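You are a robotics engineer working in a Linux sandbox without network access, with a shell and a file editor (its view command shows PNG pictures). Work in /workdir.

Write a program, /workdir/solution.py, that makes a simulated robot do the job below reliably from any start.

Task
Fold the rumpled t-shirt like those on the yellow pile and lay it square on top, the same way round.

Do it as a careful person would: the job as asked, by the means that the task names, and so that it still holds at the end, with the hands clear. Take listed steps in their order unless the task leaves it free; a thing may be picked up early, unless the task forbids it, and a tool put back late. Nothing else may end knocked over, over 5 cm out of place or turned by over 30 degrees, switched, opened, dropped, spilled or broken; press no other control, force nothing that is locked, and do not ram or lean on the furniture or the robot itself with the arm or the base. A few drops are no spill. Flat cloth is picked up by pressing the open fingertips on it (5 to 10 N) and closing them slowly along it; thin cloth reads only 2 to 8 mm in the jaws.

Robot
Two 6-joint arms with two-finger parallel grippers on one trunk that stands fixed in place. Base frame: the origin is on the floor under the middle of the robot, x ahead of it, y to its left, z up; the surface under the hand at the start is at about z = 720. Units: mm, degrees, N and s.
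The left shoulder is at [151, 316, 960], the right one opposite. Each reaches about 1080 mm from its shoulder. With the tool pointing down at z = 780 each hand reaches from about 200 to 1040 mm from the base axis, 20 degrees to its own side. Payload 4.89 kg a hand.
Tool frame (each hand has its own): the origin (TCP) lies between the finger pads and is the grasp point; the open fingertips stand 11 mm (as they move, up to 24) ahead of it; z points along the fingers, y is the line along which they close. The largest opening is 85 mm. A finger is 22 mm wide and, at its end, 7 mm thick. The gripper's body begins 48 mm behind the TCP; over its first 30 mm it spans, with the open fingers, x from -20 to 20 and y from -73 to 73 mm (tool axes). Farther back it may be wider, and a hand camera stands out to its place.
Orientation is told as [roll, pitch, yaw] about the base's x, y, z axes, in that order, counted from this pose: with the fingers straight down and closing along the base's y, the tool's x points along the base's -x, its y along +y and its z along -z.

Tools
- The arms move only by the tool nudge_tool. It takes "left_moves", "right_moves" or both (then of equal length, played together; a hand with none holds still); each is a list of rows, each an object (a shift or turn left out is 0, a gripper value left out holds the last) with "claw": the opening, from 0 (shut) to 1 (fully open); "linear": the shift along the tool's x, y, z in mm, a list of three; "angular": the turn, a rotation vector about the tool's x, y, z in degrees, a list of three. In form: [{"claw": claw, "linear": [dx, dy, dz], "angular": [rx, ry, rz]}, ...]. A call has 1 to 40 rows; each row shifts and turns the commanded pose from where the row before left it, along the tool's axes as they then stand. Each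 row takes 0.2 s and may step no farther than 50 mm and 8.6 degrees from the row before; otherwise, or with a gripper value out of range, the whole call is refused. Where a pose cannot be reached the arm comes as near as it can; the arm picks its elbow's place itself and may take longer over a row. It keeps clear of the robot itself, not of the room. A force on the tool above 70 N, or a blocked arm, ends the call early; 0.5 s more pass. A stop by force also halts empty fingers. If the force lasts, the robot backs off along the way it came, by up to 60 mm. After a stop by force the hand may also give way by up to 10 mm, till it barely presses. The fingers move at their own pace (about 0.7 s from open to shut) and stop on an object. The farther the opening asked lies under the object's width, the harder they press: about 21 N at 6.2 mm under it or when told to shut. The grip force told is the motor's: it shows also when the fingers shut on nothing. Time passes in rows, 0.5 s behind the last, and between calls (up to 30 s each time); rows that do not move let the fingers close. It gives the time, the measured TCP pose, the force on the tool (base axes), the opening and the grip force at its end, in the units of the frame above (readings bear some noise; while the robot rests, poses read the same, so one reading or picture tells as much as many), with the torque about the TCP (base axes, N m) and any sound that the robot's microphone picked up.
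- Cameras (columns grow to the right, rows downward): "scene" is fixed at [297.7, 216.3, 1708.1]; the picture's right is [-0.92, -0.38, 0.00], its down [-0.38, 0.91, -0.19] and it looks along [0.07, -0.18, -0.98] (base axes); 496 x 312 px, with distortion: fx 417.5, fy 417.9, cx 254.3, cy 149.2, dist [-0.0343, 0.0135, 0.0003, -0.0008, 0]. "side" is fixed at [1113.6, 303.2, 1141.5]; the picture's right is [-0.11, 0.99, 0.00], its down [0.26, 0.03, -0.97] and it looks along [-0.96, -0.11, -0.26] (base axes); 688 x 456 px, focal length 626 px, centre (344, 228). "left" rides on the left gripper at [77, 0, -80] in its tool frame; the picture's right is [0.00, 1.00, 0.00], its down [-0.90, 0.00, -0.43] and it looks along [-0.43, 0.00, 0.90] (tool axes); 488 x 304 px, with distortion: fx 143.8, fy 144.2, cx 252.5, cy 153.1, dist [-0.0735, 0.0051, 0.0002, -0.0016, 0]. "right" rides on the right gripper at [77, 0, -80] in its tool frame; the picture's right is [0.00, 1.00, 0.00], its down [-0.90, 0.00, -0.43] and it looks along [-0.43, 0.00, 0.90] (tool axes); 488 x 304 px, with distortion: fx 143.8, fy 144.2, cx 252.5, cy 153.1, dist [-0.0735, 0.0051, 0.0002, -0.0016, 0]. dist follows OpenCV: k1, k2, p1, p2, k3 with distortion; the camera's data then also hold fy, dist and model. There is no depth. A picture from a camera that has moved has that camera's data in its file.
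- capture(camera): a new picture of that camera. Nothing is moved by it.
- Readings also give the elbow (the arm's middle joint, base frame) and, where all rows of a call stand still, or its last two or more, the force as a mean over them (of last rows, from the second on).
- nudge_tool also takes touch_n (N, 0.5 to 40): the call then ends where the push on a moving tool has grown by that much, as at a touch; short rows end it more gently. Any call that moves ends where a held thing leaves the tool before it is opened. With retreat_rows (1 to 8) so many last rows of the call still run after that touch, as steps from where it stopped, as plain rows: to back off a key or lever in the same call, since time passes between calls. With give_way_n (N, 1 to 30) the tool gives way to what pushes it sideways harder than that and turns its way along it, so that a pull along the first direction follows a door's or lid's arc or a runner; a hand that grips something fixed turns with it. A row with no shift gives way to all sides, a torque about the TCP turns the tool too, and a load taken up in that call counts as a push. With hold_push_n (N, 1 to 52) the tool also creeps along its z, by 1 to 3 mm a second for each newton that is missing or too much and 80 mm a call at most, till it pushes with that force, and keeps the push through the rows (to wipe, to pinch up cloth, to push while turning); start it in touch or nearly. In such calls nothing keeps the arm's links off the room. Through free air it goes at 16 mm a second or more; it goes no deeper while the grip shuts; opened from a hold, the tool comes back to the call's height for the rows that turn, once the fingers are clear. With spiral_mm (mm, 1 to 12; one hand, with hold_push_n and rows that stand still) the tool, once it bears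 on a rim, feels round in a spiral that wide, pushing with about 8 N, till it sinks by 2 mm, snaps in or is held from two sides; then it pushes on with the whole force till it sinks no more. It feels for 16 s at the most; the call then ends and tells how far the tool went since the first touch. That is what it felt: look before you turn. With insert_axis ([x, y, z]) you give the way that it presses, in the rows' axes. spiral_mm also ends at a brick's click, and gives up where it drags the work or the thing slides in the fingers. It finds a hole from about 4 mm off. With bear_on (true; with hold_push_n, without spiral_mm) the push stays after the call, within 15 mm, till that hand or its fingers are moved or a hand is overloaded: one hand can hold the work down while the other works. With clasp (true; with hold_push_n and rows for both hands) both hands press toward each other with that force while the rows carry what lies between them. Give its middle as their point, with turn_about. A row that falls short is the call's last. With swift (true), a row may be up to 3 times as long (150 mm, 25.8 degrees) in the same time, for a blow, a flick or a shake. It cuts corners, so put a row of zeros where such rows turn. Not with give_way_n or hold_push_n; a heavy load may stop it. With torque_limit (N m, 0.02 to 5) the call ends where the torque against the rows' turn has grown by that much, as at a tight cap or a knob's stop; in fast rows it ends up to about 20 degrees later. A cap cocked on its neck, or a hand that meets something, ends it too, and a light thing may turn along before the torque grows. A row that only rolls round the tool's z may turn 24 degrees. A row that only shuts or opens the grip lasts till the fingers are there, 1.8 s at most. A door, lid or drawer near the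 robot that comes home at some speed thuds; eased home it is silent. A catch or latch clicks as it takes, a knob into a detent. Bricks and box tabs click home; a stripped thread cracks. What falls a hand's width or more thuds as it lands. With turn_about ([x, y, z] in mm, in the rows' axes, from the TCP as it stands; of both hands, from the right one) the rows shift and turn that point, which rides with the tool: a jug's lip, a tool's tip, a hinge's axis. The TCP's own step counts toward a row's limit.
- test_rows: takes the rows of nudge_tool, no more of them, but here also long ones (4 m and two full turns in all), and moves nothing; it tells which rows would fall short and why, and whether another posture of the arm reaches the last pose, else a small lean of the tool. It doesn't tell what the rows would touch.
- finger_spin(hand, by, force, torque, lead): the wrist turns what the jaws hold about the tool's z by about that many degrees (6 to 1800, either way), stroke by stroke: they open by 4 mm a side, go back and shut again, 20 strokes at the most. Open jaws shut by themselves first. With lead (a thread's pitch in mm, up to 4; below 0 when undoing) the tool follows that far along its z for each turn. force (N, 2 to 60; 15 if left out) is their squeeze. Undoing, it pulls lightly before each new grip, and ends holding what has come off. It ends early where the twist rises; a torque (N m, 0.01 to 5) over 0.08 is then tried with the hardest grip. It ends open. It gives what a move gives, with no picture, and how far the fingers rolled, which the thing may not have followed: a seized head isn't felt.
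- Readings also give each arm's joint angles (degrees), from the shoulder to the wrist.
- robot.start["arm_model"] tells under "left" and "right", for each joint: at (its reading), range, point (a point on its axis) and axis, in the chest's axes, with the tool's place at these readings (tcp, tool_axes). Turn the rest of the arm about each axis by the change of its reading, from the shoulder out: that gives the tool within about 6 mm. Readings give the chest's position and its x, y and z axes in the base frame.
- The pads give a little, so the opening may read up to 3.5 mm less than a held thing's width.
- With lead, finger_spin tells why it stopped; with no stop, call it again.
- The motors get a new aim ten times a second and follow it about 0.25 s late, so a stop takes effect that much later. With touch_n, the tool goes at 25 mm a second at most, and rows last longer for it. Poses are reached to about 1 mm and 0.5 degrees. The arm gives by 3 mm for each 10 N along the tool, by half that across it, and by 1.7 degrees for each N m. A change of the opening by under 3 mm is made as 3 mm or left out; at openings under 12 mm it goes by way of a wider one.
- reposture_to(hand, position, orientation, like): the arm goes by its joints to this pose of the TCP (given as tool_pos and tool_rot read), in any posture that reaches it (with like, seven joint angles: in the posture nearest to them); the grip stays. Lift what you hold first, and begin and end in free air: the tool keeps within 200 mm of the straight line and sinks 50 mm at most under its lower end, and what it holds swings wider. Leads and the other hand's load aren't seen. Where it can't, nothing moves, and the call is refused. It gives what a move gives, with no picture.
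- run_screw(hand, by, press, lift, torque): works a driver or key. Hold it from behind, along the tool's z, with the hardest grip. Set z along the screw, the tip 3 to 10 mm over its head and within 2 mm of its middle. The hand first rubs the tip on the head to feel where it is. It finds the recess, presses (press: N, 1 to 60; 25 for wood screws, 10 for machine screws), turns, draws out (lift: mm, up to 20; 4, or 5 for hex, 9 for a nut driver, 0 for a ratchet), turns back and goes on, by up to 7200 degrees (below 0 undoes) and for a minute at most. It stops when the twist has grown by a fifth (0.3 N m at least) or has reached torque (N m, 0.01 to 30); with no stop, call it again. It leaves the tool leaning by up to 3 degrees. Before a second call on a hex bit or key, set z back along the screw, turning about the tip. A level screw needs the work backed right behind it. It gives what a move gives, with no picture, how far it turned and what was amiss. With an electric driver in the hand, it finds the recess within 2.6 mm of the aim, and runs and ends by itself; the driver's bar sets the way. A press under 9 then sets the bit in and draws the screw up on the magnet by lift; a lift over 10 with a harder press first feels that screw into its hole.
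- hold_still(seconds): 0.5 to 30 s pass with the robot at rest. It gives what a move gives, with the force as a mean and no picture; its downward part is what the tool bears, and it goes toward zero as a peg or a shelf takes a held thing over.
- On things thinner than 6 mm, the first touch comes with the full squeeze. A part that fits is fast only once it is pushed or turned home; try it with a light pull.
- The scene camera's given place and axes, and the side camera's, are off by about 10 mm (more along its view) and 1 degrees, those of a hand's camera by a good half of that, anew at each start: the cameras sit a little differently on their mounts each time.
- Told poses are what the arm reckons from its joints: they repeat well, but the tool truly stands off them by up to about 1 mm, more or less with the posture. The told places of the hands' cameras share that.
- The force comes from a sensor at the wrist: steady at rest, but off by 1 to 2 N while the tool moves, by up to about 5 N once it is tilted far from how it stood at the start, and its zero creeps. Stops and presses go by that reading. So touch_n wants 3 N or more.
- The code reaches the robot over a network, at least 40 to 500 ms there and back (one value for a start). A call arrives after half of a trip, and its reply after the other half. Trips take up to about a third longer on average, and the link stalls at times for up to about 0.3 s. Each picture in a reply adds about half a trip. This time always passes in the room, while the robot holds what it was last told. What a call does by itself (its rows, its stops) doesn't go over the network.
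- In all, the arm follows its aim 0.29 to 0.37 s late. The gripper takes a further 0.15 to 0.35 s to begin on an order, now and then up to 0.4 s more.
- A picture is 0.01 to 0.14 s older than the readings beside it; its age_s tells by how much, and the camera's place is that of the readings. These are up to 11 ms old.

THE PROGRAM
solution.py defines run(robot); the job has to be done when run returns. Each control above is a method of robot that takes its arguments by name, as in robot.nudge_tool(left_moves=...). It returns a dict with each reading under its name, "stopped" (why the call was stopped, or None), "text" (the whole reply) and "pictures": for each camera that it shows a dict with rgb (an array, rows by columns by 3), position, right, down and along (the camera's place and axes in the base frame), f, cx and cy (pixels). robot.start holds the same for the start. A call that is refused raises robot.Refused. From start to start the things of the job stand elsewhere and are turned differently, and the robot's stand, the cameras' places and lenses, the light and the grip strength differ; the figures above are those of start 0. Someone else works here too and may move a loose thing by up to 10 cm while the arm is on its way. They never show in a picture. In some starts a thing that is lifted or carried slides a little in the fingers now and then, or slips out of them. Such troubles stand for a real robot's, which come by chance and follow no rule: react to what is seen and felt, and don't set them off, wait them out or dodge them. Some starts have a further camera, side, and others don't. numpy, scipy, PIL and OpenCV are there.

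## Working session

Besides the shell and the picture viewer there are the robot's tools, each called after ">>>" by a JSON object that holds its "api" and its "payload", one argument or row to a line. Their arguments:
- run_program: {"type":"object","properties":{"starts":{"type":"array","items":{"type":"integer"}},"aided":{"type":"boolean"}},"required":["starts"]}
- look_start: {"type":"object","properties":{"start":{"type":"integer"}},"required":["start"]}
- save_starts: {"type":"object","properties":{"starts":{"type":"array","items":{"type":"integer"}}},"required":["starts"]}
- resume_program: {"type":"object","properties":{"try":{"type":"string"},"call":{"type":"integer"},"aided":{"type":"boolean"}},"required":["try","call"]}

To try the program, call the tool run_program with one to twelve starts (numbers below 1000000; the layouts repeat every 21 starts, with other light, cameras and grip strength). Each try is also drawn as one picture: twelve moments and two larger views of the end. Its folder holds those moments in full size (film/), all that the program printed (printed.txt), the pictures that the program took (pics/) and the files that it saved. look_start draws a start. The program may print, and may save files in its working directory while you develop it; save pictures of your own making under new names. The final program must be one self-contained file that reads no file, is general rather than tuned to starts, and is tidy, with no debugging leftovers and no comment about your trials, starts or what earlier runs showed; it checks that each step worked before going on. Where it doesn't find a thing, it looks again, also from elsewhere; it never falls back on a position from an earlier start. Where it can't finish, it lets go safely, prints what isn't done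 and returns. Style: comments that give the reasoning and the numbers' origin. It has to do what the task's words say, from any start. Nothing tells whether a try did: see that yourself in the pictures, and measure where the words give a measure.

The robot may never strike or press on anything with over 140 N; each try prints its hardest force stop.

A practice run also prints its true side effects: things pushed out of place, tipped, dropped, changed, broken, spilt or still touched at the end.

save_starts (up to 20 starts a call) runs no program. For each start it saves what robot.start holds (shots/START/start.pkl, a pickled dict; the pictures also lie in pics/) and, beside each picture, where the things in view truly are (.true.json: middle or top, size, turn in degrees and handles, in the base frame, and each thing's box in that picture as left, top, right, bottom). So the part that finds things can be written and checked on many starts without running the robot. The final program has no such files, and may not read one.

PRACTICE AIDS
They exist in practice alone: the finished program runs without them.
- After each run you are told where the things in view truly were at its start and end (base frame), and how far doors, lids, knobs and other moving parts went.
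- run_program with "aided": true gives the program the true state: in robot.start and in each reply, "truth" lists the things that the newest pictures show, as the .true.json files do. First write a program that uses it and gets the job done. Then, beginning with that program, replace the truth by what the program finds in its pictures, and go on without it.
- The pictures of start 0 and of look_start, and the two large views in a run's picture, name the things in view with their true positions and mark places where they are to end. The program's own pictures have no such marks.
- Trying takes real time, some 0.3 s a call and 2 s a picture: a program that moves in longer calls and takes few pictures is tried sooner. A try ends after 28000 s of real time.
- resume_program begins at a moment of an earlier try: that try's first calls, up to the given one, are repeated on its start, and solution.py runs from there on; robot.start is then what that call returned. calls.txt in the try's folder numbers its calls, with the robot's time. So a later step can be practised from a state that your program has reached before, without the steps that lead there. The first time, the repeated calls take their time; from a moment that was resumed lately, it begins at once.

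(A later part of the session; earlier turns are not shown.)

View /workdir/tmp/a.png

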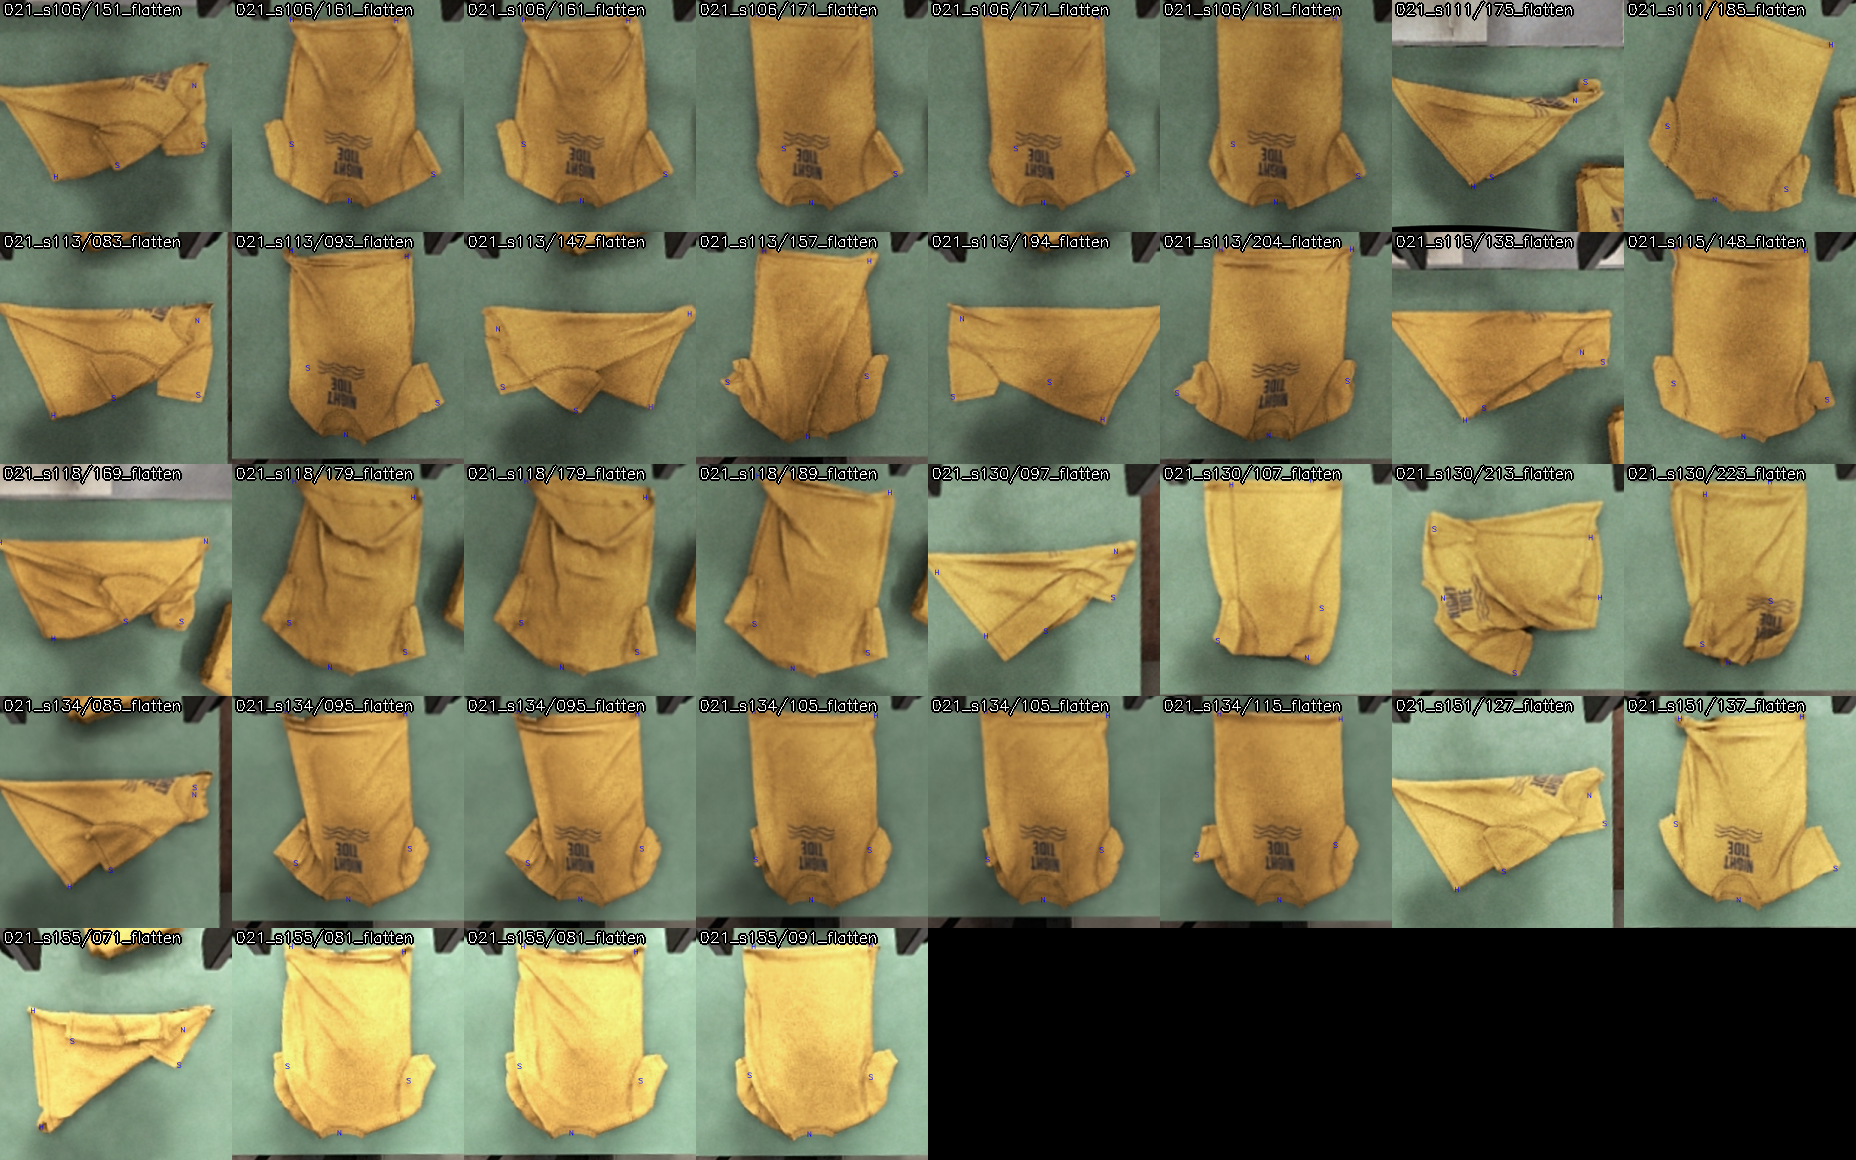

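```bash
cd /workdir; ls; wc -l src/*.py dev/*.py; cat build.sh; cat src/a_head.py src/b_arm.py
```

```text
build.sh
dev
hmap.py
lastlooks.py
lib0.py
log.txt
mkset.py
mkstate.py
mock.py
mockall.sh
mont.py
pics
pinchstat.py
runs
shots
show.py
solution.py
src
src_008
src_009
src_016
start0
sumlog.py
t_cal.py
t_cal2.py
t_cls.py
t_face.py
t_far.py
t_hemedge.py
t_pile.py
t_rope.py
t_seq.py
t_side.py
t_splay.py
t_stack.py
t_wb.py
tmp
v.py
    84 src/a_head.py
   347 src/b_arm.py
   433 src/c_eye.py
   612 src/d_job.py
    84 dev/core0.py
   123 dev/core1.py
    24 dev/e1.py
    41 dev/e2.py
    95 dev/e3.py
    21 dev/exp.py
    37 dev/resume.py
     1 dev/states.py
     5 dev/var.py
    84 dev/wrap.py
  1991 total
#!/bin/bash
cd /workdir
if [ "$1" = final ]; then cat src/a_head.py src/b_arm.py src/c_eye.py src/d_job.py > solution.py
else cat src/a_head.py src/b_arm.py src/c_eye.py src/d_job.py dev/var.py dev/wrap.py dev/states.py dev/resume.py dev/exp.py > solution.py; fi
python3 -c "import ast;ast.parse(open('solution.py').read())" && wc -l solution.py
"""Fold a rumpled t-shirt like those on the pile and lay it square on top.

Lengths are in mm and angles in degrees, in the robot's base frame.
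"""
import itertools
from collections import namedtuple
from contextlib import suppress

import cv2
import numpy as np
from scipy import ndimage
from scipy.optimize import least_squares
from scipy.spatial.transform import Rotation

HANDS = ("left", "right")
SIDE = {"left": 1, "right": -1}
OTHER = {"left": "right", "right": "left"}
TABLE_Z = 720.0            # given; every pinch feels for the true height itself
CLOTH_Z = TABLE_Z + 2      # the outline of two flat layers

# The shirt lying flat, as measured in top views. They serve to recognise it;
# the folds themselves are laid out from what is measured of it and of the pile.
BODY_WIDTH = 345
BODY_LENGTH = 480
SLEEVE_SPAN = 515
DIAGONAL = 575             # from a hem corner to the opposite sleeve's tip


class Setback(Exception):
    """A step did not work; the shirt has to be put down and looked at anew."""


class Miss(Setback):
    """A pinch took no cloth; the shirt still lies as it did."""


class Lost(Setback):
    """No loose shirt lies on the table."""


# ---------------------------------------------------------------- geometry

def vec(*values):
    return np.array(values, float)


def unit(v):
    return v / np.linalg.norm(v)


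def bearing(v):
    return float(np.degrees(np.arctan2(v[1], v[0])))


def toward(angle):
    return vec(np.cos(np.radians(angle)), np.sin(np.radians(angle)))


def leftward(v):
    return vec(-v[1], v[0])


def wrap(angle):
    return (angle + 180) % 360 - 180


def at_height(xy, z):
    return vec(xy[0], xy[1], z)


class Frame:
    """Axes on the table: u runs towards a shirt's collar, v to the left of u."""

    def __init__(self, origin, angle):
        self.origin, self.angle = np.array(origin, float), angle
        self.u = toward(angle)
        self.v = leftward(self.u)

    def point(self, u, v):
        return self.origin + u * self.u + v * self.v

    def local(self, points):
        return (points - self.origin) @ np.array([self.u, self.v]).T


# ---------------------------------------------------------------- the arms

FINGER_TIP = 24            # shut fingertips stand this far ahead of the TCP
TOOL_DOWN = np.diag([-1.0, 1.0, -1.0])
SAFE_MARGIN = 28           # the robot keeps its arms up to 25 mm farther apart than Arm's radii do

# A hand's waypoint: where the fingertips are, the yaw (0: closing along y, camera
# towards the robot), the lean as a rotation vector about level axes, the opening
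# (None keeps it) and the least number of rows to get there.
Way = namedtuple("Way", "tip yaw lean claw rows", defaults=((0.0, 0.0), None, 1))


def lean_to(direction, angle):
    """The lean that swings the fingertips towards a level direction."""
    return -leftward(direction) * angle


def leant_until(axes, direction, is_enough):
    """A tool's axes with the fingertips swung towards a direction till its z passes a test."""
    leant = axes
    for angle in range(2, 72, 2):
        if is_enough(leant[:, 2]):
            break
        leant = Rotation.from_rotvec(at_height(lean_to(direction, angle), 0), degrees=True).as_matrix() @ axes
    return leant


def cross(a, b):
    return vec(a[1] * b[2] - a[2] * b[1], a[2] * b[0] - a[0] * b[2], a[0] * b[1] - a[1] * b[0])


def segment_gaps(a, b):
    """Least distances between all segments of a and all of b (each n x 2 x 3)."""
    p, d1 = a[:, None, 0], (a[:, 1] - a[:, 0])[:, None]
    q, d2 = b[None, :, 0], (b[:, 1] - b[:, 0])[None]
    r = p - q
    aa, ee, bb = (d1 * d1).sum(-1), (d2 * d2).sum(-1), (d1 * d2).sum(-1)
    cc, ff = (d1 * r).sum(-1), (d2 * r).sum(-1)
    s = np.clip((bb * ff - cc * ee) / np.maximum(aa * ee - bb * bb, 1e-6), 0, 1)
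    t = np.clip((bb * s + ff) / ee, 0, 1)
    s = np.clip((bb * t - cc) / aa, 0, 1)
    return np.linalg.norm(r + s[..., None] * d1 - t[..., None] * d2, axis=-1)


class Arm:
    """Closed-form posture of one arm (elbow up), to choose grips that both arms can make."""

    # Link lengths, from the joint points in robot.start["arm_model"].
    UPPER, FORE, OFFSET, WRIST, HAND = 425.0, 392.0, 134.0, 100.0, 242.0 + FINGER_TIP
    # Radii of the links listed in links(), judged from pictures of the arms.
    RADII = vec(62, 58, 46, 44, 44, 42, 22, 26)

    def __init__(self, start, hand):
        self.side = SIDE[hand]
        self.base = vec(*start["arm_model"][hand]["point"][0]) + start["chest position"]
        self.fence = np.inf    # how far out to its side the forearm may go while the hand is at the table

    def heading(self, point):
        """Direction of the arm's plane when its last wrist joint is over this point."""
        d = point[:2] - self.base[:2]
        return bearing(d) + self.side * np.degrees(np.arcsin(min(1, self.OFFSET / np.linalg.norm(d))))

    def wrist(self, tip, axis):
        """The last wrist joint, the one before it, and the normal of the arm's plane."""
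        outer = tip - self.HAND * axis
        normal = at_height(-self.side * leftward(toward(self.heading(outer))), 0)
        return outer, outer - self.WRIST * self.side * unit(cross(normal, axis)), normal

    def slack(self, tip, axis):
        """How far the arm is from being fully stretched."""
        _, inner, normal = self.wrist(tip, axis)
        return self.UPPER + self.FORE - np.linalg.norm(inner - self.OFFSET * normal - self.base)

    def room(self, tip, axis):
        """How far the wrist is from being too near the shoulder, which the robot refuses at 197 mm."""
        outer, inner, _ = self.wrist(tip, axis)
        return min(np.linalg.norm(inner - self.base) - 200, np.linalg.norm((outer - self.base)[:2]) - 170)

    def is_fenced_in(self, tip, axis):
        """Whether the forearm's end stays inside the fence, which gives way as the hand rises."""
        _, inner, normal = self.wrist(tip, axis)
        return self.side * (inner - self.OFFSET * normal)[1] < self.fence + max(0, tip[2] - TABLE_Z - 40)

    def orientation(self, way):
        """The tool's axes at a waypoint. Where an upright tool would not do, it leans as little as it must."""
        axes = (Rotation.from_rotvec(at_height(way.lean, 0), degrees=True)
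                * Rotation.from_euler("z", way.yaw, degrees=True)).as_matrix() @ TOOL_DOWN
        # At the fence it leans mostly about the line of closing, which keeps both fingertips level.
        facing = toward(way.yaw)
        axes = leant_until(axes, self.side * unit(facing * facing[1] + (0, 0.25)),
                           lambda z: self.is_fenced_in(way.tip, z))
        outward = way.tip[:2] - self.base[:2]
        # A nearly straight elbow is slow, so leave more slack up in the air.
        wanted = np.interp(way.tip[2], [800, 900], [6, 22])
        return leant_until(axes, unit(outward) * (1 if np.linalg.norm(outward) > 450 else -1),
                           lambda z: self.slack(way.tip, z) >= wanted and self.room(way.tip, z) >= 25)

    def links(self, way):
        """The links as segments, and the least margin to any limit of this arm."""
        axes = self.orientation(way)
        x, y, z = axes.T
        outer, inner, normal = self.wrist(way.tip, z)
        end = inner - self.OFFSET * normal
        chord = end - self.base
        length = np.linalg.norm(chord)
        along = (length ** 2 + self.UPPER ** 2 - self.FORE ** 2) / (2 * length)
        rise = np.sqrt(max(self.UPPER ** 2 - along ** 2, 0))
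        elbow = self.base + unit(chord) * along + self.side * cross(normal, unit(chord)) * rise
        shift = self.OFFSET * normal
        tcp = way.tip - FINGER_TIP * z
        segments = np.array([
            (self.base, self.base + shift), (self.base + shift, elbow + shift), (elbow, end),
            (end, inner), (inner, outer), (outer, tcp - 75 * z),
            (tcp - 45 * z - 45 * y, tcp - 45 * z + 45 * y), (tcp - 110 * z, tcp - 85 * z + 80 * x)])
        # The last joint ends at 175 degrees either way; the yaw tells which turn it is on.
        reference = unit(outer - inner)
        spin = np.degrees(np.arctan2(cross(-x, reference) @ z, -x @ reference))
        upright = way.yaw - self.heading(outer)
        spin = upright + wrap(spin - upright)
        return segments, min(3 * (170 - abs(spin)), 2 * self.room(way.tip, z), 10 * self.slack(way.tip, z))


def blend(a, b, t):
    return Way(a.tip + (b.tip - a.tip) * t, a.yaw + (b.yaw - a.yaw) * t,
               vec(*a.lean) + (vec(*b.lean) - a.lean) * t, b.claw)


class Hands:
    """Moves both hands along waypoints and keeps the newest readings."""

    def __init__(self, robot):
        self.robot, self.state = robot, robot.start
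        self.arms = {h: Arm(robot.start, h) for h in HANDS}
        self.held = set()
        self.bumps = 0         # calls that ended against something
        self.at = {}
        for h in HANDS:
            self.adopt(h)

    def axes(self, h):
        return Rotation.from_euler("xyz", self.state[h + "_tool_rot"], degrees=True).as_matrix() @ TOOL_DOWN

    def tip(self, h):
        return self.state[h + "_tool_pos"] + FINGER_TIP * self.axes(h)[:, 2]

    def adopt(self, h):
        """Take the measured place and yaw as the hand's waypoint, as after a stop."""
        axes, heading = self.axes(h), self.arms[h].heading(self.tip(h))
        upright = Rotation.align_vectors([[0, 0, -1]], [axes[:, 2]])[0].apply(axes[:, 0])
        self.at[h] = Way(self.tip(h), heading + wrap(bearing(-upright) - heading))

    def margin(self, tracks, spacing=120):
        """Least margin to joint limits and between the arms; a hand with no track stays."""
        count = max(map(len, tracks.values()))
        full = {h: list(tracks.get(h, [self.at[h]])) for h in HANDS}
        for track in full.values():
            track += track[-1:] * (count - len(track))
        least = np.inf
        for i in range(count):
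            legs = {h: (full[h][max(i - 1, 0)], full[h][i]) for h in HANDS}
            steps = 1 + int(max(max(np.linalg.norm(b.tip - a.tip), 2 * abs(b.yaw - a.yaw))
                                for a, b in legs.values()) / spacing)
            for step in range(1, steps + 1):
                (one, m1), (two, m2) = (self.arms[h].links(blend(*legs[h], step / steps)) for h in HANDS)
                gaps = segment_gaps(one, two) - Arm.RADII[:, None] - Arm.RADII[None]
                least = min(least, m1, m2, gaps.min())
        return least

    def rows(self, tracks, step):
        """Cut waypoints into rows; the hands reach their waypoints together."""
        rows = {h: [] for h in tracks}
        now = {h: (self.at[h]._replace(tip=self.tip(h)), self.axes(h)) for h in tracks}
        for i in range(max(map(len, tracks.values()))):
            goals = {h: track[min(i, len(track) - 1)] for h, track in tracks.items()}
            count = 1
            for h, goal in goals.items():
                way, axes = now[h]
                turn = Rotation.from_matrix(axes.T @ self.arms[h].orientation(goal)).magnitude()
                count = max(count, goal.rows, np.ceil(np.linalg.norm(goal.tip - way.tip) / step),
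                            np.ceil(max(np.degrees(turn), abs(goal.yaw - way.yaw)) / 8))
            for h, goal in goals.items():
                way, axes = now[h]
                for j in range(1, int(count) + 1):
                    aim = self.arms[h].orientation(blend(way, goal, j / count))
                    turn = Rotation.from_matrix(axes.T @ aim).as_rotvec(degrees=True)
                    turn *= min(1, 8.5 / max(np.linalg.norm(turn), 1e-9))
                    turned = axes @ Rotation.from_rotvec(turn, degrees=True).as_matrix()
                    shift = (goal.tip - way.tip) / count - FINGER_TIP * (turned[:, 2] - axes[:, 2])
                    row = {"linear": (axes.T @ shift).tolist(), "angular": turn.tolist()}
                    if goal.claw is not None:
                        row["claw"] = float(goal.claw)
                    rows[h].append(row)
                    axes = turned
                now[h] = goal, axes
        return rows

    def send(self, rows, **options):
        """Gives what went wrong, if anything did."""
        try:
            self.state = self.robot.nudge_tool(**{h + "_moves": r for h, r in rows.items()}, **options)
        except self.robot.Refused as refusal:
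            return str(refusal)
        self.bumps += any(sign in (self.state["stopped"] or "") for sign in ("blocked", "passed its limit"))
        return self.state["stopped"] or ("out of reach" if "out of reach" in self.state["text"] else None)

    def move(self, tracks, step=45, first_row=None, **options):
        """Play the tracks. Any stop but an asked-for touch, or an emptied hand, is a setback."""
        rows = {h: [first_row] * bool(first_row) + r for h, r in self.rows(tracks, step).items()}
        total, trouble = len(next(iter(rows.values()))), None
        for first in range(0, total, 40):
            trouble = self.send({h: r[first:first + 40] for h, r in rows.items()}, **options)
            if trouble:
                break
        if trouble and not ("touch_n" in options and "as much as was asked" in trouble):
            for h in tracks:
                self.adopt(h)
            raise Setback(trouble)
        for h, track in tracks.items():
            self.at[h] = track[-1]._replace(tip=self.tip(h) if trouble else track[-1].tip, claw=None, rows=1)
        if not all(map(self.has_cloth, self.held)):
            raise Setback("the cloth has left a hand")
        return bool(trouble)

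    def has_cloth(self, h):
        # One layer reads 0.8 mm, empty jaws 0.
        return self.state[h + "_opening"] > 0.5

    def shifted(self, h, xy=(0, 0), z=0, **changes):
        return self.at[h]._replace(tip=self.at[h].tip + at_height(xy, z), **changes)

    def parked(self, h):
        """High on the hand's own side, out of the other arm's way and view."""
        return Way(vec(380, SIDE[h] * min(440, self.arms[h].fence - 40), 1060), 0.0, claw=1.0)

    def travel(self, goals):
        """Take empty hands to their goals, by a way on which the arms clear each other."""
        moving = list(goals)
        raised = {h: self.shifted(h, z=max(0, min(900, goals[h].tip[2]) - self.at[h].tip[2])) for h in moving}
        routes = [{h: [goals[h]] for h in moving}]
        for first in moving if len(moving) == 2 else []:
            second = OTHER[first]
            routes.append({first: [goals[first]] * 2, second: [raised[second], goals[second]]})
            routes.append({first: [raised[first], goals[first], goals[first]],
                           second: [self.parked(second), self.parked(second), goals[second]]})
        routes.append({h: [self.parked(h), goals[h]] for h in moving})
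        best, best_margin = None, -np.inf
        ends = min(self.margin({h: [goals[h]] for h in moving}), self.margin({h: [raised[h]] for h in moving}))
        for route in routes:
            margin = self.margin({h: [raised[h]] + route[h] for h in moving}, spacing=60)
            if margin > best_margin:
                best, best_margin = route, margin
            if margin >= min(SAFE_MARGIN + 10, ends - 2):
                break
        rise = any(raised[h].tip[2] > self.at[h].tip[2] + 20 for h in moving)
        self.move({h: [raised[h]] * rise + best[h] for h in moving})

    def assign(self, choices):
        """Of several sets of strokes, the best set with a hand for each stroke, and its margin.

        A stroke is a list of waypoints that begins with a pinch. Half a turn of the
        tool gives the same pinch, which keeps the cameras and the last joints clear.
        """
        best, best_score, best_margin = None, -np.inf, -np.inf
        ample = SAFE_MARGIN + 20
        for rank, strokes in enumerate(choices):
            for hands in itertools.permutations(HANDS, len(strokes)):
                options = [self.turnings(h, stroke) for h, stroke in zip(hands, strokes)]
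                for picked in itertools.product(*options):
                    cost = 3 * rank + sum(c for _, c in picked)
                    if ample - cost <= best_score:
                        continue
                    tracks = {h: [self.at[h] if h in self.held else self.parked(h)] for h in HANDS}
                    tracks.update({h: track for h, (track, _) in zip(hands, picked)})
                    margin = self.margin(tracks)
                    score = min(margin, ample) - cost
                    if score > best_score:
                        best, best_score, best_margin = {h: tracks[h] for h in hands}, score, margin
        return best, best_margin

    def turnings(self, h, stroke):
        """The stroke in each half turn that the last joint allows, with a cost for awkwardness."""
        arm, found = self.arms[h], []
        spins = np.array([way.yaw - arm.heading(way.tip) for way in stroke])
        # A pinch needs both fingertips on the cloth, so the tool should not have to lean for it.
        lean = np.degrees(np.arccos(min(1, -arm.orientation(stroke[0]._replace(lean=(0, 0)))[2, 2])))
        for offset in range(-360, 361, 180):
            if h not in self.held and abs(spins + offset).max() < 168:
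                cost = 1.5 * lean + 0.03 * abs(spins[0] + offset) + 0.01 * np.linalg.norm(stroke[0].tip - arm.base)
                found.append(([way._replace(yaw=way.yaw + offset) for way in stroke], cost))
        return found

    def pinch(self, spots, width):
        """Press the part-open fingertips on the cloth at each hand's waypoint and shut them slowly."""
        claw = width / 85
        self.travel({h: way._replace(tip=way.tip + vec(0, 0, 100), claw=claw) for h, way in spots.items()})
        self.move({h: [way] for h, way in spots.items()})
        # Steps of about 7 mm; 7 N is the middle of the push that picks up flat cloth.
        rows = [{}] * 2 + [{"claw": float(c)} for c in np.linspace(claw, 0, round(width / 7) + 1)[1:]]
        trouble = self.send({h: rows for h in spots}, hold_push_n=7)
        for h in spots:
            self.at[h] = self.at[h]._replace(tip=self.tip(h))
        if trouble or not all(map(self.has_cloth, spots)):
            self.release(spots, width=width)
            raise Setback(trouble) if trouble else Miss("a pinch took no cloth")
        self.held |= set(spots)

    def let_go(self, tracks, width=24):
        """Open, in a row of its own so that the fingers are there in time, and play the tracks."""
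        self.held -= set(tracks)
        self.move(tracks, first_row={"claw": width / 85})

    def release(self, hands, onward=(0, 0), width=24, rise=70):
        """Open and rise. Going onward first, the trailing finger brushes the pinched edge flat."""
        self.let_go({h: [self.shifted(h, onward, rows=3)] * any(onward) + [self.shifted(h, onward, rise)]
                     for h in hands}, width)

    def back_off(self):
        """Lift the hands a little, each in the direction that leaves the arms most room."""
        shifts = [(0, 0)] + [50 * toward(angle) for angle in range(0, 360, 60)]
        choices = [{h: [self.shifted(h, shift, 50)] for h, shift in zip(HANDS, pair)}
                   for pair in itertools.product(shifts, repeat=2)]
        self.move(max(choices, key=lambda tracks: min(self.margin(tracks), 2 * SAFE_MARGIN)))

    def spaced(self, span):
        """Waypoints that put the hands this far apart about their present middle."""
        gap = self.at["left"].tip - self.at["right"].tip
        shift = unit(gap) * (span - np.linalg.norm(gap)) / 2
        return {h: [self.at[h]._replace(tip=self.at[h].tip + SIDE[h] * shift)] for h in HANDS}

    def span(self):
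        return np.linalg.norm(self.tip("left") - self.tip("right"))

    def tauten(self, limit):
        """Part the hands up to a limit, ease off if the cloth pulls, and give the span reached.

        3 N is the least that the wrist feels; a pinch slips at about 15 N.
        """
        pulled = self.move(self.spaced(limit), touch_n=3)
        span = self.span()
        if pulled:
            self.move(self.spaced(span - 12))
        return span

    def capture(self, camera):
        return self.robot.capture(camera=camera)["pictures"][camera]
```

```bash
cd /workdir; cat src/c_eye.py
```

```text
# ---------------------------------------------------------------- pictures

CELL = 2.0                 # of the top view; a hand camera resolves about 3 mm at the table
GRID = np.stack(np.meshgrid(np.arange(100, 1400, CELL), np.arange(-900, 900, CELL), indexing="ij"), -1)


def project(view, points):
    """Pixel places of base-frame points, with the lens's distortion."""
    c = (points - view["position"]) @ np.array([view["right"], view["down"], view["along"]]).T
    depth = np.maximum(c[..., 2], 1e-3)
    x, y = c[..., 0] / depth, c[..., 1] / depth
    k1, k2, p1, p2, k3 = view.get("dist", np.zeros(5))
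    r2 = np.minimum(x * x + y * y, 100)
    radial = 1 + r2 * (k1 + r2 * (k2 + r2 * k3))
    column = view["f"] * (x * radial + 2 * p1 * x * y + p2 * (r2 + 2 * x * x)) + view["cx"]
    row = view.get("fy", view["f"]) * (y * radial + p1 * (r2 + 2 * y * y) + 2 * p2 * x * y) + view["cy"]
    return np.where((r2 < 9)[..., None], np.stack([column, row], -1), -1000.0)


def on_plane(xy, z):
    return np.concatenate([xy, np.full(xy.shape[:-1] + (1,), z)], -1)


def sample(view, pixels):
    return cv2.remap(view["rgb"], pixels.astype(np.float32), None, cv2.INTER_CUBIC).astype(np.float32)


def top_view(view, z, places=GRID):
    """The picture as it falls on the level plane at height z."""
    return sample(view, project(view, on_plane(places, z)))


def remounted(view, error):
    """The view with its camera turned and shifted on the mount (camera axes)."""
    axes = np.array([view["right"], view["down"], view["along"]])
    right, down, along = Rotation.from_rotvec(error[:3], degrees=True).as_matrix().T @ axes
    return dict(view, right=right, down=down, along=along, position=view["position"] + error[3:] @ axes)


def balanced(view):
    """The view without its camera's colour cast: the table's red and blue are set to 0.85 of its green."""
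    rgb = view["rgb"] + 1.0
    r, g, b = np.moveaxis(rgb, -1, 0)
    # Warm or cold, a cast leaves the green of a grey between its red and its blue.
    table = rgb[(g * g > 1.1 * r * b) & (b > 0.64 * g) & (g > 50)]
    if len(table) < 0.1 * g.size:
        return view
    gains = vec(0.85, 1, 0.85) / np.median(table / table[:, 1:2], 0)
    return dict(view, rgb=np.clip(np.round(view["rgb"] * gains), 0, 255).astype(np.uint8))


# Ratios of the colour channels hold in light and shade. The cloth has red 1.2 to
# 1.5 times green and blue about half of green.

def is_cloth(rgb):
    r, g, b = np.moveaxis(rgb + 1, -1, 0)
    return (r > 1.06 * g) & (g > 0.56 * r) & (b < 0.64 * g) & (r > 30)


def is_table(rgb):
    r, g, b = np.moveaxis(rgb + 1, -1, 0)
    return (g > 1.06 * r) & (g > 0.93 * b) & (g > 30)


def ink(rgb):
    """0 on plain cloth, about 1 on the dark print, which is as blue as it is green."""
    return np.clip(((rgb[..., 2] + 5) / (rgb[..., 1] + 5) - 0.5) / 0.4, 0, 1)


def patches(mask, least_area):
    """The mask's separate patches with their holes filled, largest first."""
    count, labels, stats, _ = cv2.connectedComponentsWithStats(mask.astype(np.uint8), connectivity=4)
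    order = sorted(range(1, count), key=lambda i: -stats[i, 4])
    found = []
    for i in order:
        if stats[i, 4] * CELL ** 2 >= least_area:
            filled = np.zeros(mask.shape, np.uint8)
            contours, _ = cv2.findContours((labels == i).astype(np.uint8), cv2.RETR_EXTERNAL, cv2.CHAIN_APPROX_NONE)
            found.append(cv2.drawContours(filled, contours, -1, 1, -1) > 0)
    return found


def opened(mask, size):
    kernel = cv2.getStructuringElement(cv2.MORPH_ELLIPSE, (size, size))
    return cv2.morphologyEx(mask.astype(np.uint8), cv2.MORPH_OPEN, kernel) > 0


def polygon_mask(corners):
    """The cells inside the convex hull of some points."""
    cells = np.round((corners - GRID[0, 0]) / CELL)[:, ::-1].astype(np.int32)
    return cv2.fillConvexPoly(np.zeros(GRID.shape[:2], np.uint8), cv2.convexHull(cells), 1) > 0


class Table:
    """The green top as a rectangle: its turn, and its four edges in its own axes."""

    def __init__(self, views):
        votes = sum(opened(is_table(top_view(v, TABLE_Z)), 5).astype(int) for v in views)
        tops = patches(votes > 0, 200 * 200)
        if not tops:
            raise Setback("no table in sight")
        points = GRID[tops[0]][::7]
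        turn = cv2.minAreaRect(points.astype(np.float32))[2]
        self.angle = (turn + 45) % 90 - 45
        local = Frame((0, 0), self.angle).local(points)
        self.edges = np.concatenate([np.percentile(local, 0.3, 0), np.percentile(local, 99.7, 0)])

    def corners(self, inset=0):
        x0, y0, x1, y1 = self.edges + inset * vec(1, 1, -1, -1)
        frame = Frame((0, 0), self.angle)
        return np.array([frame.point(x, y) for x, y in ((x0, y0), (x1, y0), (x1, y1), (x0, y1))])

    def inset_of(self, points):
        """How far points lie inside the nearest edge."""
        local = Frame((0, 0), self.angle).local(points)
        return np.minimum(local - self.edges[:2], self.edges[2:] - local).min(-1)

    def edge_points(self, angle, edges, which, along, outward=0.0):
        """Points on the edges; which is 0 to 3 for the least x and y, then the greatest."""
        across = edges[which] + np.where(which < 2, -1, 1) * outward
        x, y = np.where(which % 2 == 0, across, along), np.where(which % 2 == 0, along, across)
        frame = Frame((0, 0), angle)
        return on_plane(x[:, None] * frame.u + y[:, None] * frame.v, TABLE_Z)

    def find_edges(self, view, reach):
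        """Where the green ends in a picture, looking up to reach pixels across each edge."""
        spans = [np.arange(self.edges[1 - k % 2] + 40, self.edges[3 - k % 2] - 40, 12) for k in range(4)]
        which, along = np.repeat(range(4), list(map(len, spans))), np.concatenate(spans)
        pixels = project(view, self.edge_points(self.angle, self.edges, which, along))
        tangent = project(view, self.edge_points(self.angle, self.edges, which, along + 1)) - pixels
        outward = project(view, self.edge_points(self.angle, self.edges, which, along, 1)) - pixels
        normal = tangent[:, ::-1] * (1, -1) / np.maximum(np.linalg.norm(tangent, axis=1), 1e-9)[:, None]
        scale = (normal * outward).sum(1)
        normal *= np.sign(scale)[:, None]
        offsets = np.arange(-reach - 3, reach + 3.01, 0.25)
        lines = pixels[:, None] + normal[:, None] * offsets[:, None]
        height, width = view["rgb"].shape[:2]
        usable = (abs(scale) > 0.12) & ((lines > 2) & (lines < (width - 3, height - 3))).all((1, 2))
        colours = sample(view, lines)
        green = is_table(colours)
        found = []
        for i in np.flatnonzero(usable & green[:, :12].all(1) & ~green[:, -8:].any(1)):
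            end = int(np.clip(np.argmin(green[i]), 12, len(offsets) - 13))
            inside, outside = colours[i, end - 12:end - 8].mean(0), colours[i, end + 8:end + 12].mean(0)
            change = outside - inside
            if is_cloth(outside) or np.linalg.norm(change) < 25:
                continue
            # The share of the way that still has the inner colour gives the edge within a pixel.
            share = np.clip((colours[i, end - 10:end + 11] - inside) @ change / (change @ change), 0, 1)
            place = offsets[end + 10] + 0.125 - 0.25 * share.sum()
            found.append((which[i], along[i], *(pixels[i] + place * normal[i]), *normal[i]))
        return np.array(found).reshape(-1, 6)

    def calibrate(self, views):
        """Fit the edges and both hand cameras' mounting errors to views from several poses.

        The told places are off by some 5 mm and half a degree, which makes up to
        12 mm at the table: too much to pinch a hem by its last 10 mm.
        """
        x = np.concatenate([np.zeros(12), [self.angle], self.edges])
        spread = np.tile([0.6] * 3 + [6.0] * 3, 2)

        def mounts(x):
            return {"left": x[:6], "right": x[6:12]}

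        def misses(x):
            parts = [x[:12] / spread, (x[13:] - self.edges) / 100]
            for (h, view), e in zip(views, seen):
                points = self.edge_points(x[12], x[13:], e[:, 0].astype(int), e[:, 1])
                # Neighbouring edge points share their errors, hence the light weight.
                parts.append(((project(remounted(view, mounts(x)[h]), points) - e[:, 2:4]) * e[:, 4:]).sum(1) / 0.8)
            return np.concatenate(parts)

        for reach in (9, 5, 2.5):
            seen = [self.find_edges(remounted(view, mounts(x)[h]), reach) for h, view in views]
            x = least_squares(misses, x, loss=table_loss, x_scale=np.r_[spread, 0.5, [5] * 4], max_nfev=25).x
            self.angle, self.edges = x[12], x[13:]
        return mounts(x)


def table_loss(squares):
    """Cauchy loss for edge points, as fingers and arms hide edges; plain for the 16 priors."""
    loss = np.array([np.log1p(squares), 1 / (1 + squares), -1 / (1 + squares) ** 2])
    loss[:, :16] = [squares[:16], np.ones(16), np.zeros(16)]
    return loss


class Folded:
    """A folded shirt, such as the pile's top one: a frame at its middle, its size and its height."""

    def __init__(self, frame, length, width, top):
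        self.frame, self.length, self.width, self.top = frame, length, width, top
        self.emblem = None     # where in the frame its print lies

    def corners(self, grown=0):
        return np.array([self.frame.point(a * (self.length / 2 + grown), b * (self.width / 2 + grown))
                         for a, b in ((1, 1), (1, -1), (-1, -1), (-1, 1))])

    def distance(self, points):
        beyond = abs(self.frame.local(points)) - (self.length / 2, self.width / 2)
        return np.linalg.norm(np.maximum(beyond, 0), axis=-1) + np.minimum(beyond.max(-1), 0)

    def cover(self, view, grown=12):
        """The cells of the table that the pile hides in a view."""
        eye = view["position"]
        foot = self.corners(grown)
        top = eye[:2] + (foot - eye[:2]) * (eye[2] - CLOTH_Z) / (eye[2] - self.top)
        return polygon_mask(np.concatenate([foot, top]))


def local_grid(frame, reach):
    steps = np.arange(-reach, reach + 1, CELL)
    u, v = np.meshgrid(steps, steps, indexing="ij")
    return u, v, frame.origin + u[..., None] * frame.u + v[..., None] * frame.v


def print_height(first, second, middle):
    """The height at which two views of a print agree best."""
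    places = local_grid(Frame(middle, 0), 80)[2]
    heights = np.arange(TABLE_Z, TABLE_Z + 160, 2)
    scores = []
    for z in heights:
        # The places slide along the first view's rays, so that they stay on the print.
        eye = first["position"]
        shifted = eye[:2] + (places - eye[:2]) * (eye[2] - z) / (eye[2] - CLOTH_Z)
        a, b = (top_view(view, z, shifted)[..., 0].ravel() for view in (first, second))
        scores.append(np.corrcoef(a, b)[0, 1] if min(a.std(), b.std()) > 1 else 0)
    return heights[np.argmax(scores)], max(scores)


def find_print(view, z, frame, angles):
    """The frame of the print near a frame's origin, trying these angles, and how well it matches.

    As seen on the pile, the print is a dark block of letters, 75 by 64 mm, with
    paler waves, 36 by 116 mm, on its side away from the collar.
    """
    u, v, _ = local_grid(frame, 74)
    pattern = ((abs(u - 22) < 37) & (abs(v) < 28 + 0.17 * u)) + 0.55 * ((abs(u + 43) < 18) & (abs(v) < 58))
    pattern = cv2.GaussianBlur(pattern.astype(np.float32), (0, 0), 2)
    best, best_match = None, -1
    for angle in angles:
        turned = Frame(frame.origin, wrap(angle))
        red = top_view(view, z, local_grid(turned, 74 + 36)[2])[..., 0]
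        _, match, _, (column, row) = cv2.minMaxLoc(cv2.matchTemplate(-red, pattern, cv2.TM_CCOEFF_NORMED))
        if match > best_match:
            best, best_match = Frame(turned.point(row * CELL - 36, column * CELL - 36), turned.angle), match
    return best, best_match


def cloth_near(view, near, z):
    """The points of the pile-sized patch of cloth that lies about there, if any."""
    for patch in patches(opened(is_cloth(top_view(view, z)), 3), 150 * 150):
        if np.linalg.norm(GRID[patch].mean(0) - near) < 160:
            return GRID[patch]
    return None


def measure_pile(view, near, top):
    """The pile in a view from above, or None if no printed rectangle lies there."""
    points = cloth_near(view, near, top - 8)      # its outline lies half a shirt's thickness lower
    if points is None:
        return None
    turn = cv2.minAreaRect(points.astype(np.float32))[2]
    emblem, match = find_print(view, top, Frame(points.mean(0), 0), turn + 90 * np.arange(4))
    pile = fit_box(points, Frame(points.mean(0), emblem.angle), top)
    pile.emblem = pile.frame.local(emblem.origin)
    return pile if match > 0.6 and 0.85 < len(points) * CELL ** 2 / (pile.length * pile.width) < 1.1 else None


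def edge_profile(local, axis, sign, places, width=10):
    """How far a patch reaches along one axis, in bands across the other."""
    reach = np.full(len(places), np.nan)
    for i, place in enumerate(places):
        band = local[abs(local[:, 1 - axis] - place) <= width / 2, axis] * sign
        if len(band):
            reach[i] = np.percentile(band, 100 * max(0, 1 - 0.25 * width / CELL / len(band))) + CELL / 2
    return sign * reach


def slope_of(places, values):
    """Median slope between points half the range apart: steady against a dent."""
    half = len(places) // 2
    return np.nanmedian((values[half:2 * half] - values[:half]) / (places[half:2 * half] - places[:half]))


def fit_box(points, frame, top):
    """The rectangle that is square to a folded shirt's sides and foot."""
    for _ in range(2):
        local = frame.local(points)
        low, high = np.percentile(local, 1, 0), np.percentile(local, 99, 0)
        us, vs = (np.linspace(low[k] + 30, high[k] - 30, 16) for k in (0, 1))
        sides = [edge_profile(local, 1, s, us) for s in (-1, 1)]
        ends = [edge_profile(local, 0, s, vs) for s in (-1, 1)]
        slope = (slope_of(us, sides[0]) + slope_of(us, sides[1]) - slope_of(vs, ends[0])) / 3
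        (v0, v1), (u0, u1) = np.nanmedian(sides, 1), np.nanmedian(ends, 1)
        frame = Frame(frame.point((u0 + u1) / 2, (v0 + v1) / 2), frame.angle + np.degrees(np.arctan(slope)))
    return Folded(frame, u1 - u0, v1 - v0, top)


class Outline:
    """The loose shirt as seen from above."""

    def __init__(self, mask, image):
        self.points = GRID[mask]
        self.area = len(self.points) * CELL ** 2
        self.red = image[..., 0]
        self.middle = self.points.mean(0)
        self.hull = cv2.convexHull(self.points.astype(np.float32))[:, 0].astype(float)
        # Letters cut by a fold leave notches in the mask, in which no table shows.
        closed = cv2.morphologyEx(mask.astype(np.uint8), cv2.MORPH_CLOSE, np.ones((15, 15), np.uint8))
        solid = closed & ~is_table(image) | mask
        cells = max(cv2.findContours(solid, cv2.RETR_EXTERNAL, cv2.CHAIN_APPROX_NONE)[0], key=len)[:, 0]
        self.rim = GRID[cells[:, 1], cells[:, 0]]
        # The outline's own blur looks like ink.
        inner = cv2.erode(closed, np.ones((7, 7), np.uint8)) & solid
        self.print_area = (inner & (ink(image) > 0.4)).sum() * CELL ** 2

    def inside(self, tip, radius=28):
        """The middle of the cloth round a point of the outline: a place to pinch."""
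        return self.points[np.linalg.norm(self.points - tip, axis=1) < radius].mean(0)

    def farthest(self, direction):
        return self.hull[np.argmax(self.hull @ direction)]

    def corner(self, frame, end, side, along, across):
        """The place that lies so far inside a corner; end and side are the signs of its u and v."""
        local = frame.local(self.points) * (end, side)
        u, v = local[np.argmax(local.sum(1))]
        u_edge = local[abs(local[:, 1] - (v - across)) < 9, 0].max() + CELL / 2
        v_edge = local[abs(local[:, 0] - (u - along)) < 9, 1].max() + CELL / 2
        return frame.point(end * (u_edge - along), side * (v_edge - across))

    def ends(self):
        gaps = np.linalg.norm(self.hull[:, None] - self.hull, axis=2)
        return self.hull[list(np.unravel_index(gaps.argmax(), gaps.shape))]

    def sleeves(self):
        """Both sleeves' tips, if the shirt lies folded along its diagonal.

        The free sleeve then stands some 280 mm off the fold, a third of the way
        from the hem corner; the other sleeve is the fold's far end.
        """
        a, b = self.ends()
        length = np.linalg.norm(b - a)
        along = unit(b - a)
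        across = leftward(along) * np.sign((self.middle - a) @ leftward(along))
        depth = (self.points - a) @ across
        if length < DIAGONAL - 70 or not 200 < depth.max() < 350 or depth.min() < -70:
            return None
        if (self.points[depth > depth.max() - 40].mean(0) - a) @ along > length / 2:
            a, b, along = b, a, -along
        free = self.farthest(across - 0.6 * along)
        if not SLEEVE_SPAN - 110 < np.linalg.norm(free - b) < SLEEVE_SPAN + 40:
            return None
        return self.inside(free, 34), self.inside(b, 40)

    def hem_corners(self):
        """Places to pinch both hem corners, if the hem shows as a straight edge of a half-open shirt."""
        corners = cv2.approxPolyDP(self.rim.astype(np.float32), 6, True)[:, 0]
        indices = [np.linalg.norm(self.rim - corner, axis=1).argmin() for corner in corners]
        best, longest = None, BODY_WIDTH - 90      # pleats shorten it
        for first, last in itertools.permutations(indices, 2):
            # The rim runs anticlockwise, so the cloth lies to the left of an edge.
            rim, end = np.roll(self.rim, -first, 0), (last - first) % len(self.rim)
            local = Frame(rim[0], bearing(rim[end] - rim[0])).local(rim)
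            # Within 12 cells the rim has to turn inward at both corners, and the body lies square to its hem.
            turns = bearing(local[-12] * (-1, 1)), bearing(local[(end + 12) % len(rim)] - local[end])
            if (longest < local[end, 0] < BODY_WIDTH + 10 and abs(local[:end, 1]).max() < 17
                    and min(turns) > 50 and local[:, 1].max() > BODY_LENGTH - 80):
                best, longest = [self.inside(rim[0], 34), self.inside(rim[end], 34)], local[end, 0]
        return best

    def hem(self):
        """A frame at the middle of the hem, if the lower body lies open."""
        corners = cv2.approxPolyDP(self.hull.astype(np.float32), 8, True)[:, 0].astype(float)
        us, vs = np.arange(35, 200, 12.0), np.arange(-130, 131, 13.0)
        best, least = None, 9.0
        for a, b in itertools.combinations(corners, 2):
            if abs(np.linalg.norm(b - a) - BODY_WIDTH) > 45:
                continue
            inward = leftward(unit(b - a))
            frame = Frame((a + b) / 2, bearing(inward * np.sign((self.middle - a) @ inward)))
            if frame.local(self.hull)[:, 0].min() < -35:
                continue
            for _ in range(3):
                local = frame.local(self.points)
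                right, left = (edge_profile(local, 1, s, us) for s in (-1, 1))
                foot = edge_profile(local, 0, -1, vs)
                if np.isnan(np.r_[left, right, foot]).any():
                    break
                slope = (slope_of(us, left) + slope_of(us, right) - slope_of(vs, foot)) / 3
                frame = Frame(frame.point(np.median(foot), np.median(left + right) / 2 - slope * us.mean()),
                              frame.angle + np.degrees(np.arctan(slope)))
            else:
                width = np.median(left - right)
                miss = max(left.std(), right.std(), foot.std(), abs(width - BODY_WIDTH) / 4)
                if miss < least:
                    best, least = frame, miss
        return best

    def is_spread(self, hem):
        """Whether collar and shoulders lie out as well. A sleeve may lie doubled, as it is folded in anyway."""
        u, v = hem.local(self.points).T
        return (u.max() > BODY_LENGTH - 35 and min(v.max(), -v.min()) > BODY_WIDTH / 2 + 22
                and all((u[abs(v - side * 150) < 5] > BODY_LENGTH - 85).any() for side in (1, -1)))

    def is_face_up(self, hem):
        """The print covers 4000 square mm, unless the collar has flopped over.

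        The flap then hides it on a shirt that lies face up, and on one that lies
        face down it shows the top row of letters as a dark stretch along the fold.
        """
        if self.print_area > 1800:
            return True
        right, left = edge_profile(hem.local(self.points), 0, 1, (-70, 70), 30)
        if not min(right, left) < BODY_LENGTH - 70:
            return False
        v, depth = np.meshgrid(np.arange(-84, 85, 2.0), np.arange(6, 15, 2.0))
        u = (right + left) / 2 + (left - right) * v / 140 - depth
        cells = (hem.origin + u[..., None] * hem.u + v[..., None] * hem.v - GRID[0, 0]) / CELL
        red = ndimage.map_coordinates(self.red, np.moveaxis(cells, -1, 0), order=1)
        return red[abs(v) < 32].mean() > 0.88 * red[abs(v) > 54].mean()

    def side_edge(self, hem, side):
        """A frame that runs along one side from the hem, and how far that side is from straight."""
        local = hem.local(self.points)
        us = np.arange(25, 410, 16.0)
        edge = edge_profile(local, 1, side, us)
        slope = slope_of(us, edge)
        offset = np.nanmedian(edge - slope * us)
        frame = Frame(hem.point(0, offset), hem.angle + np.degrees(np.arctan(slope)))
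        return frame, abs(np.nan_to_num(edge - slope * us - offset, nan=99)).max()
```

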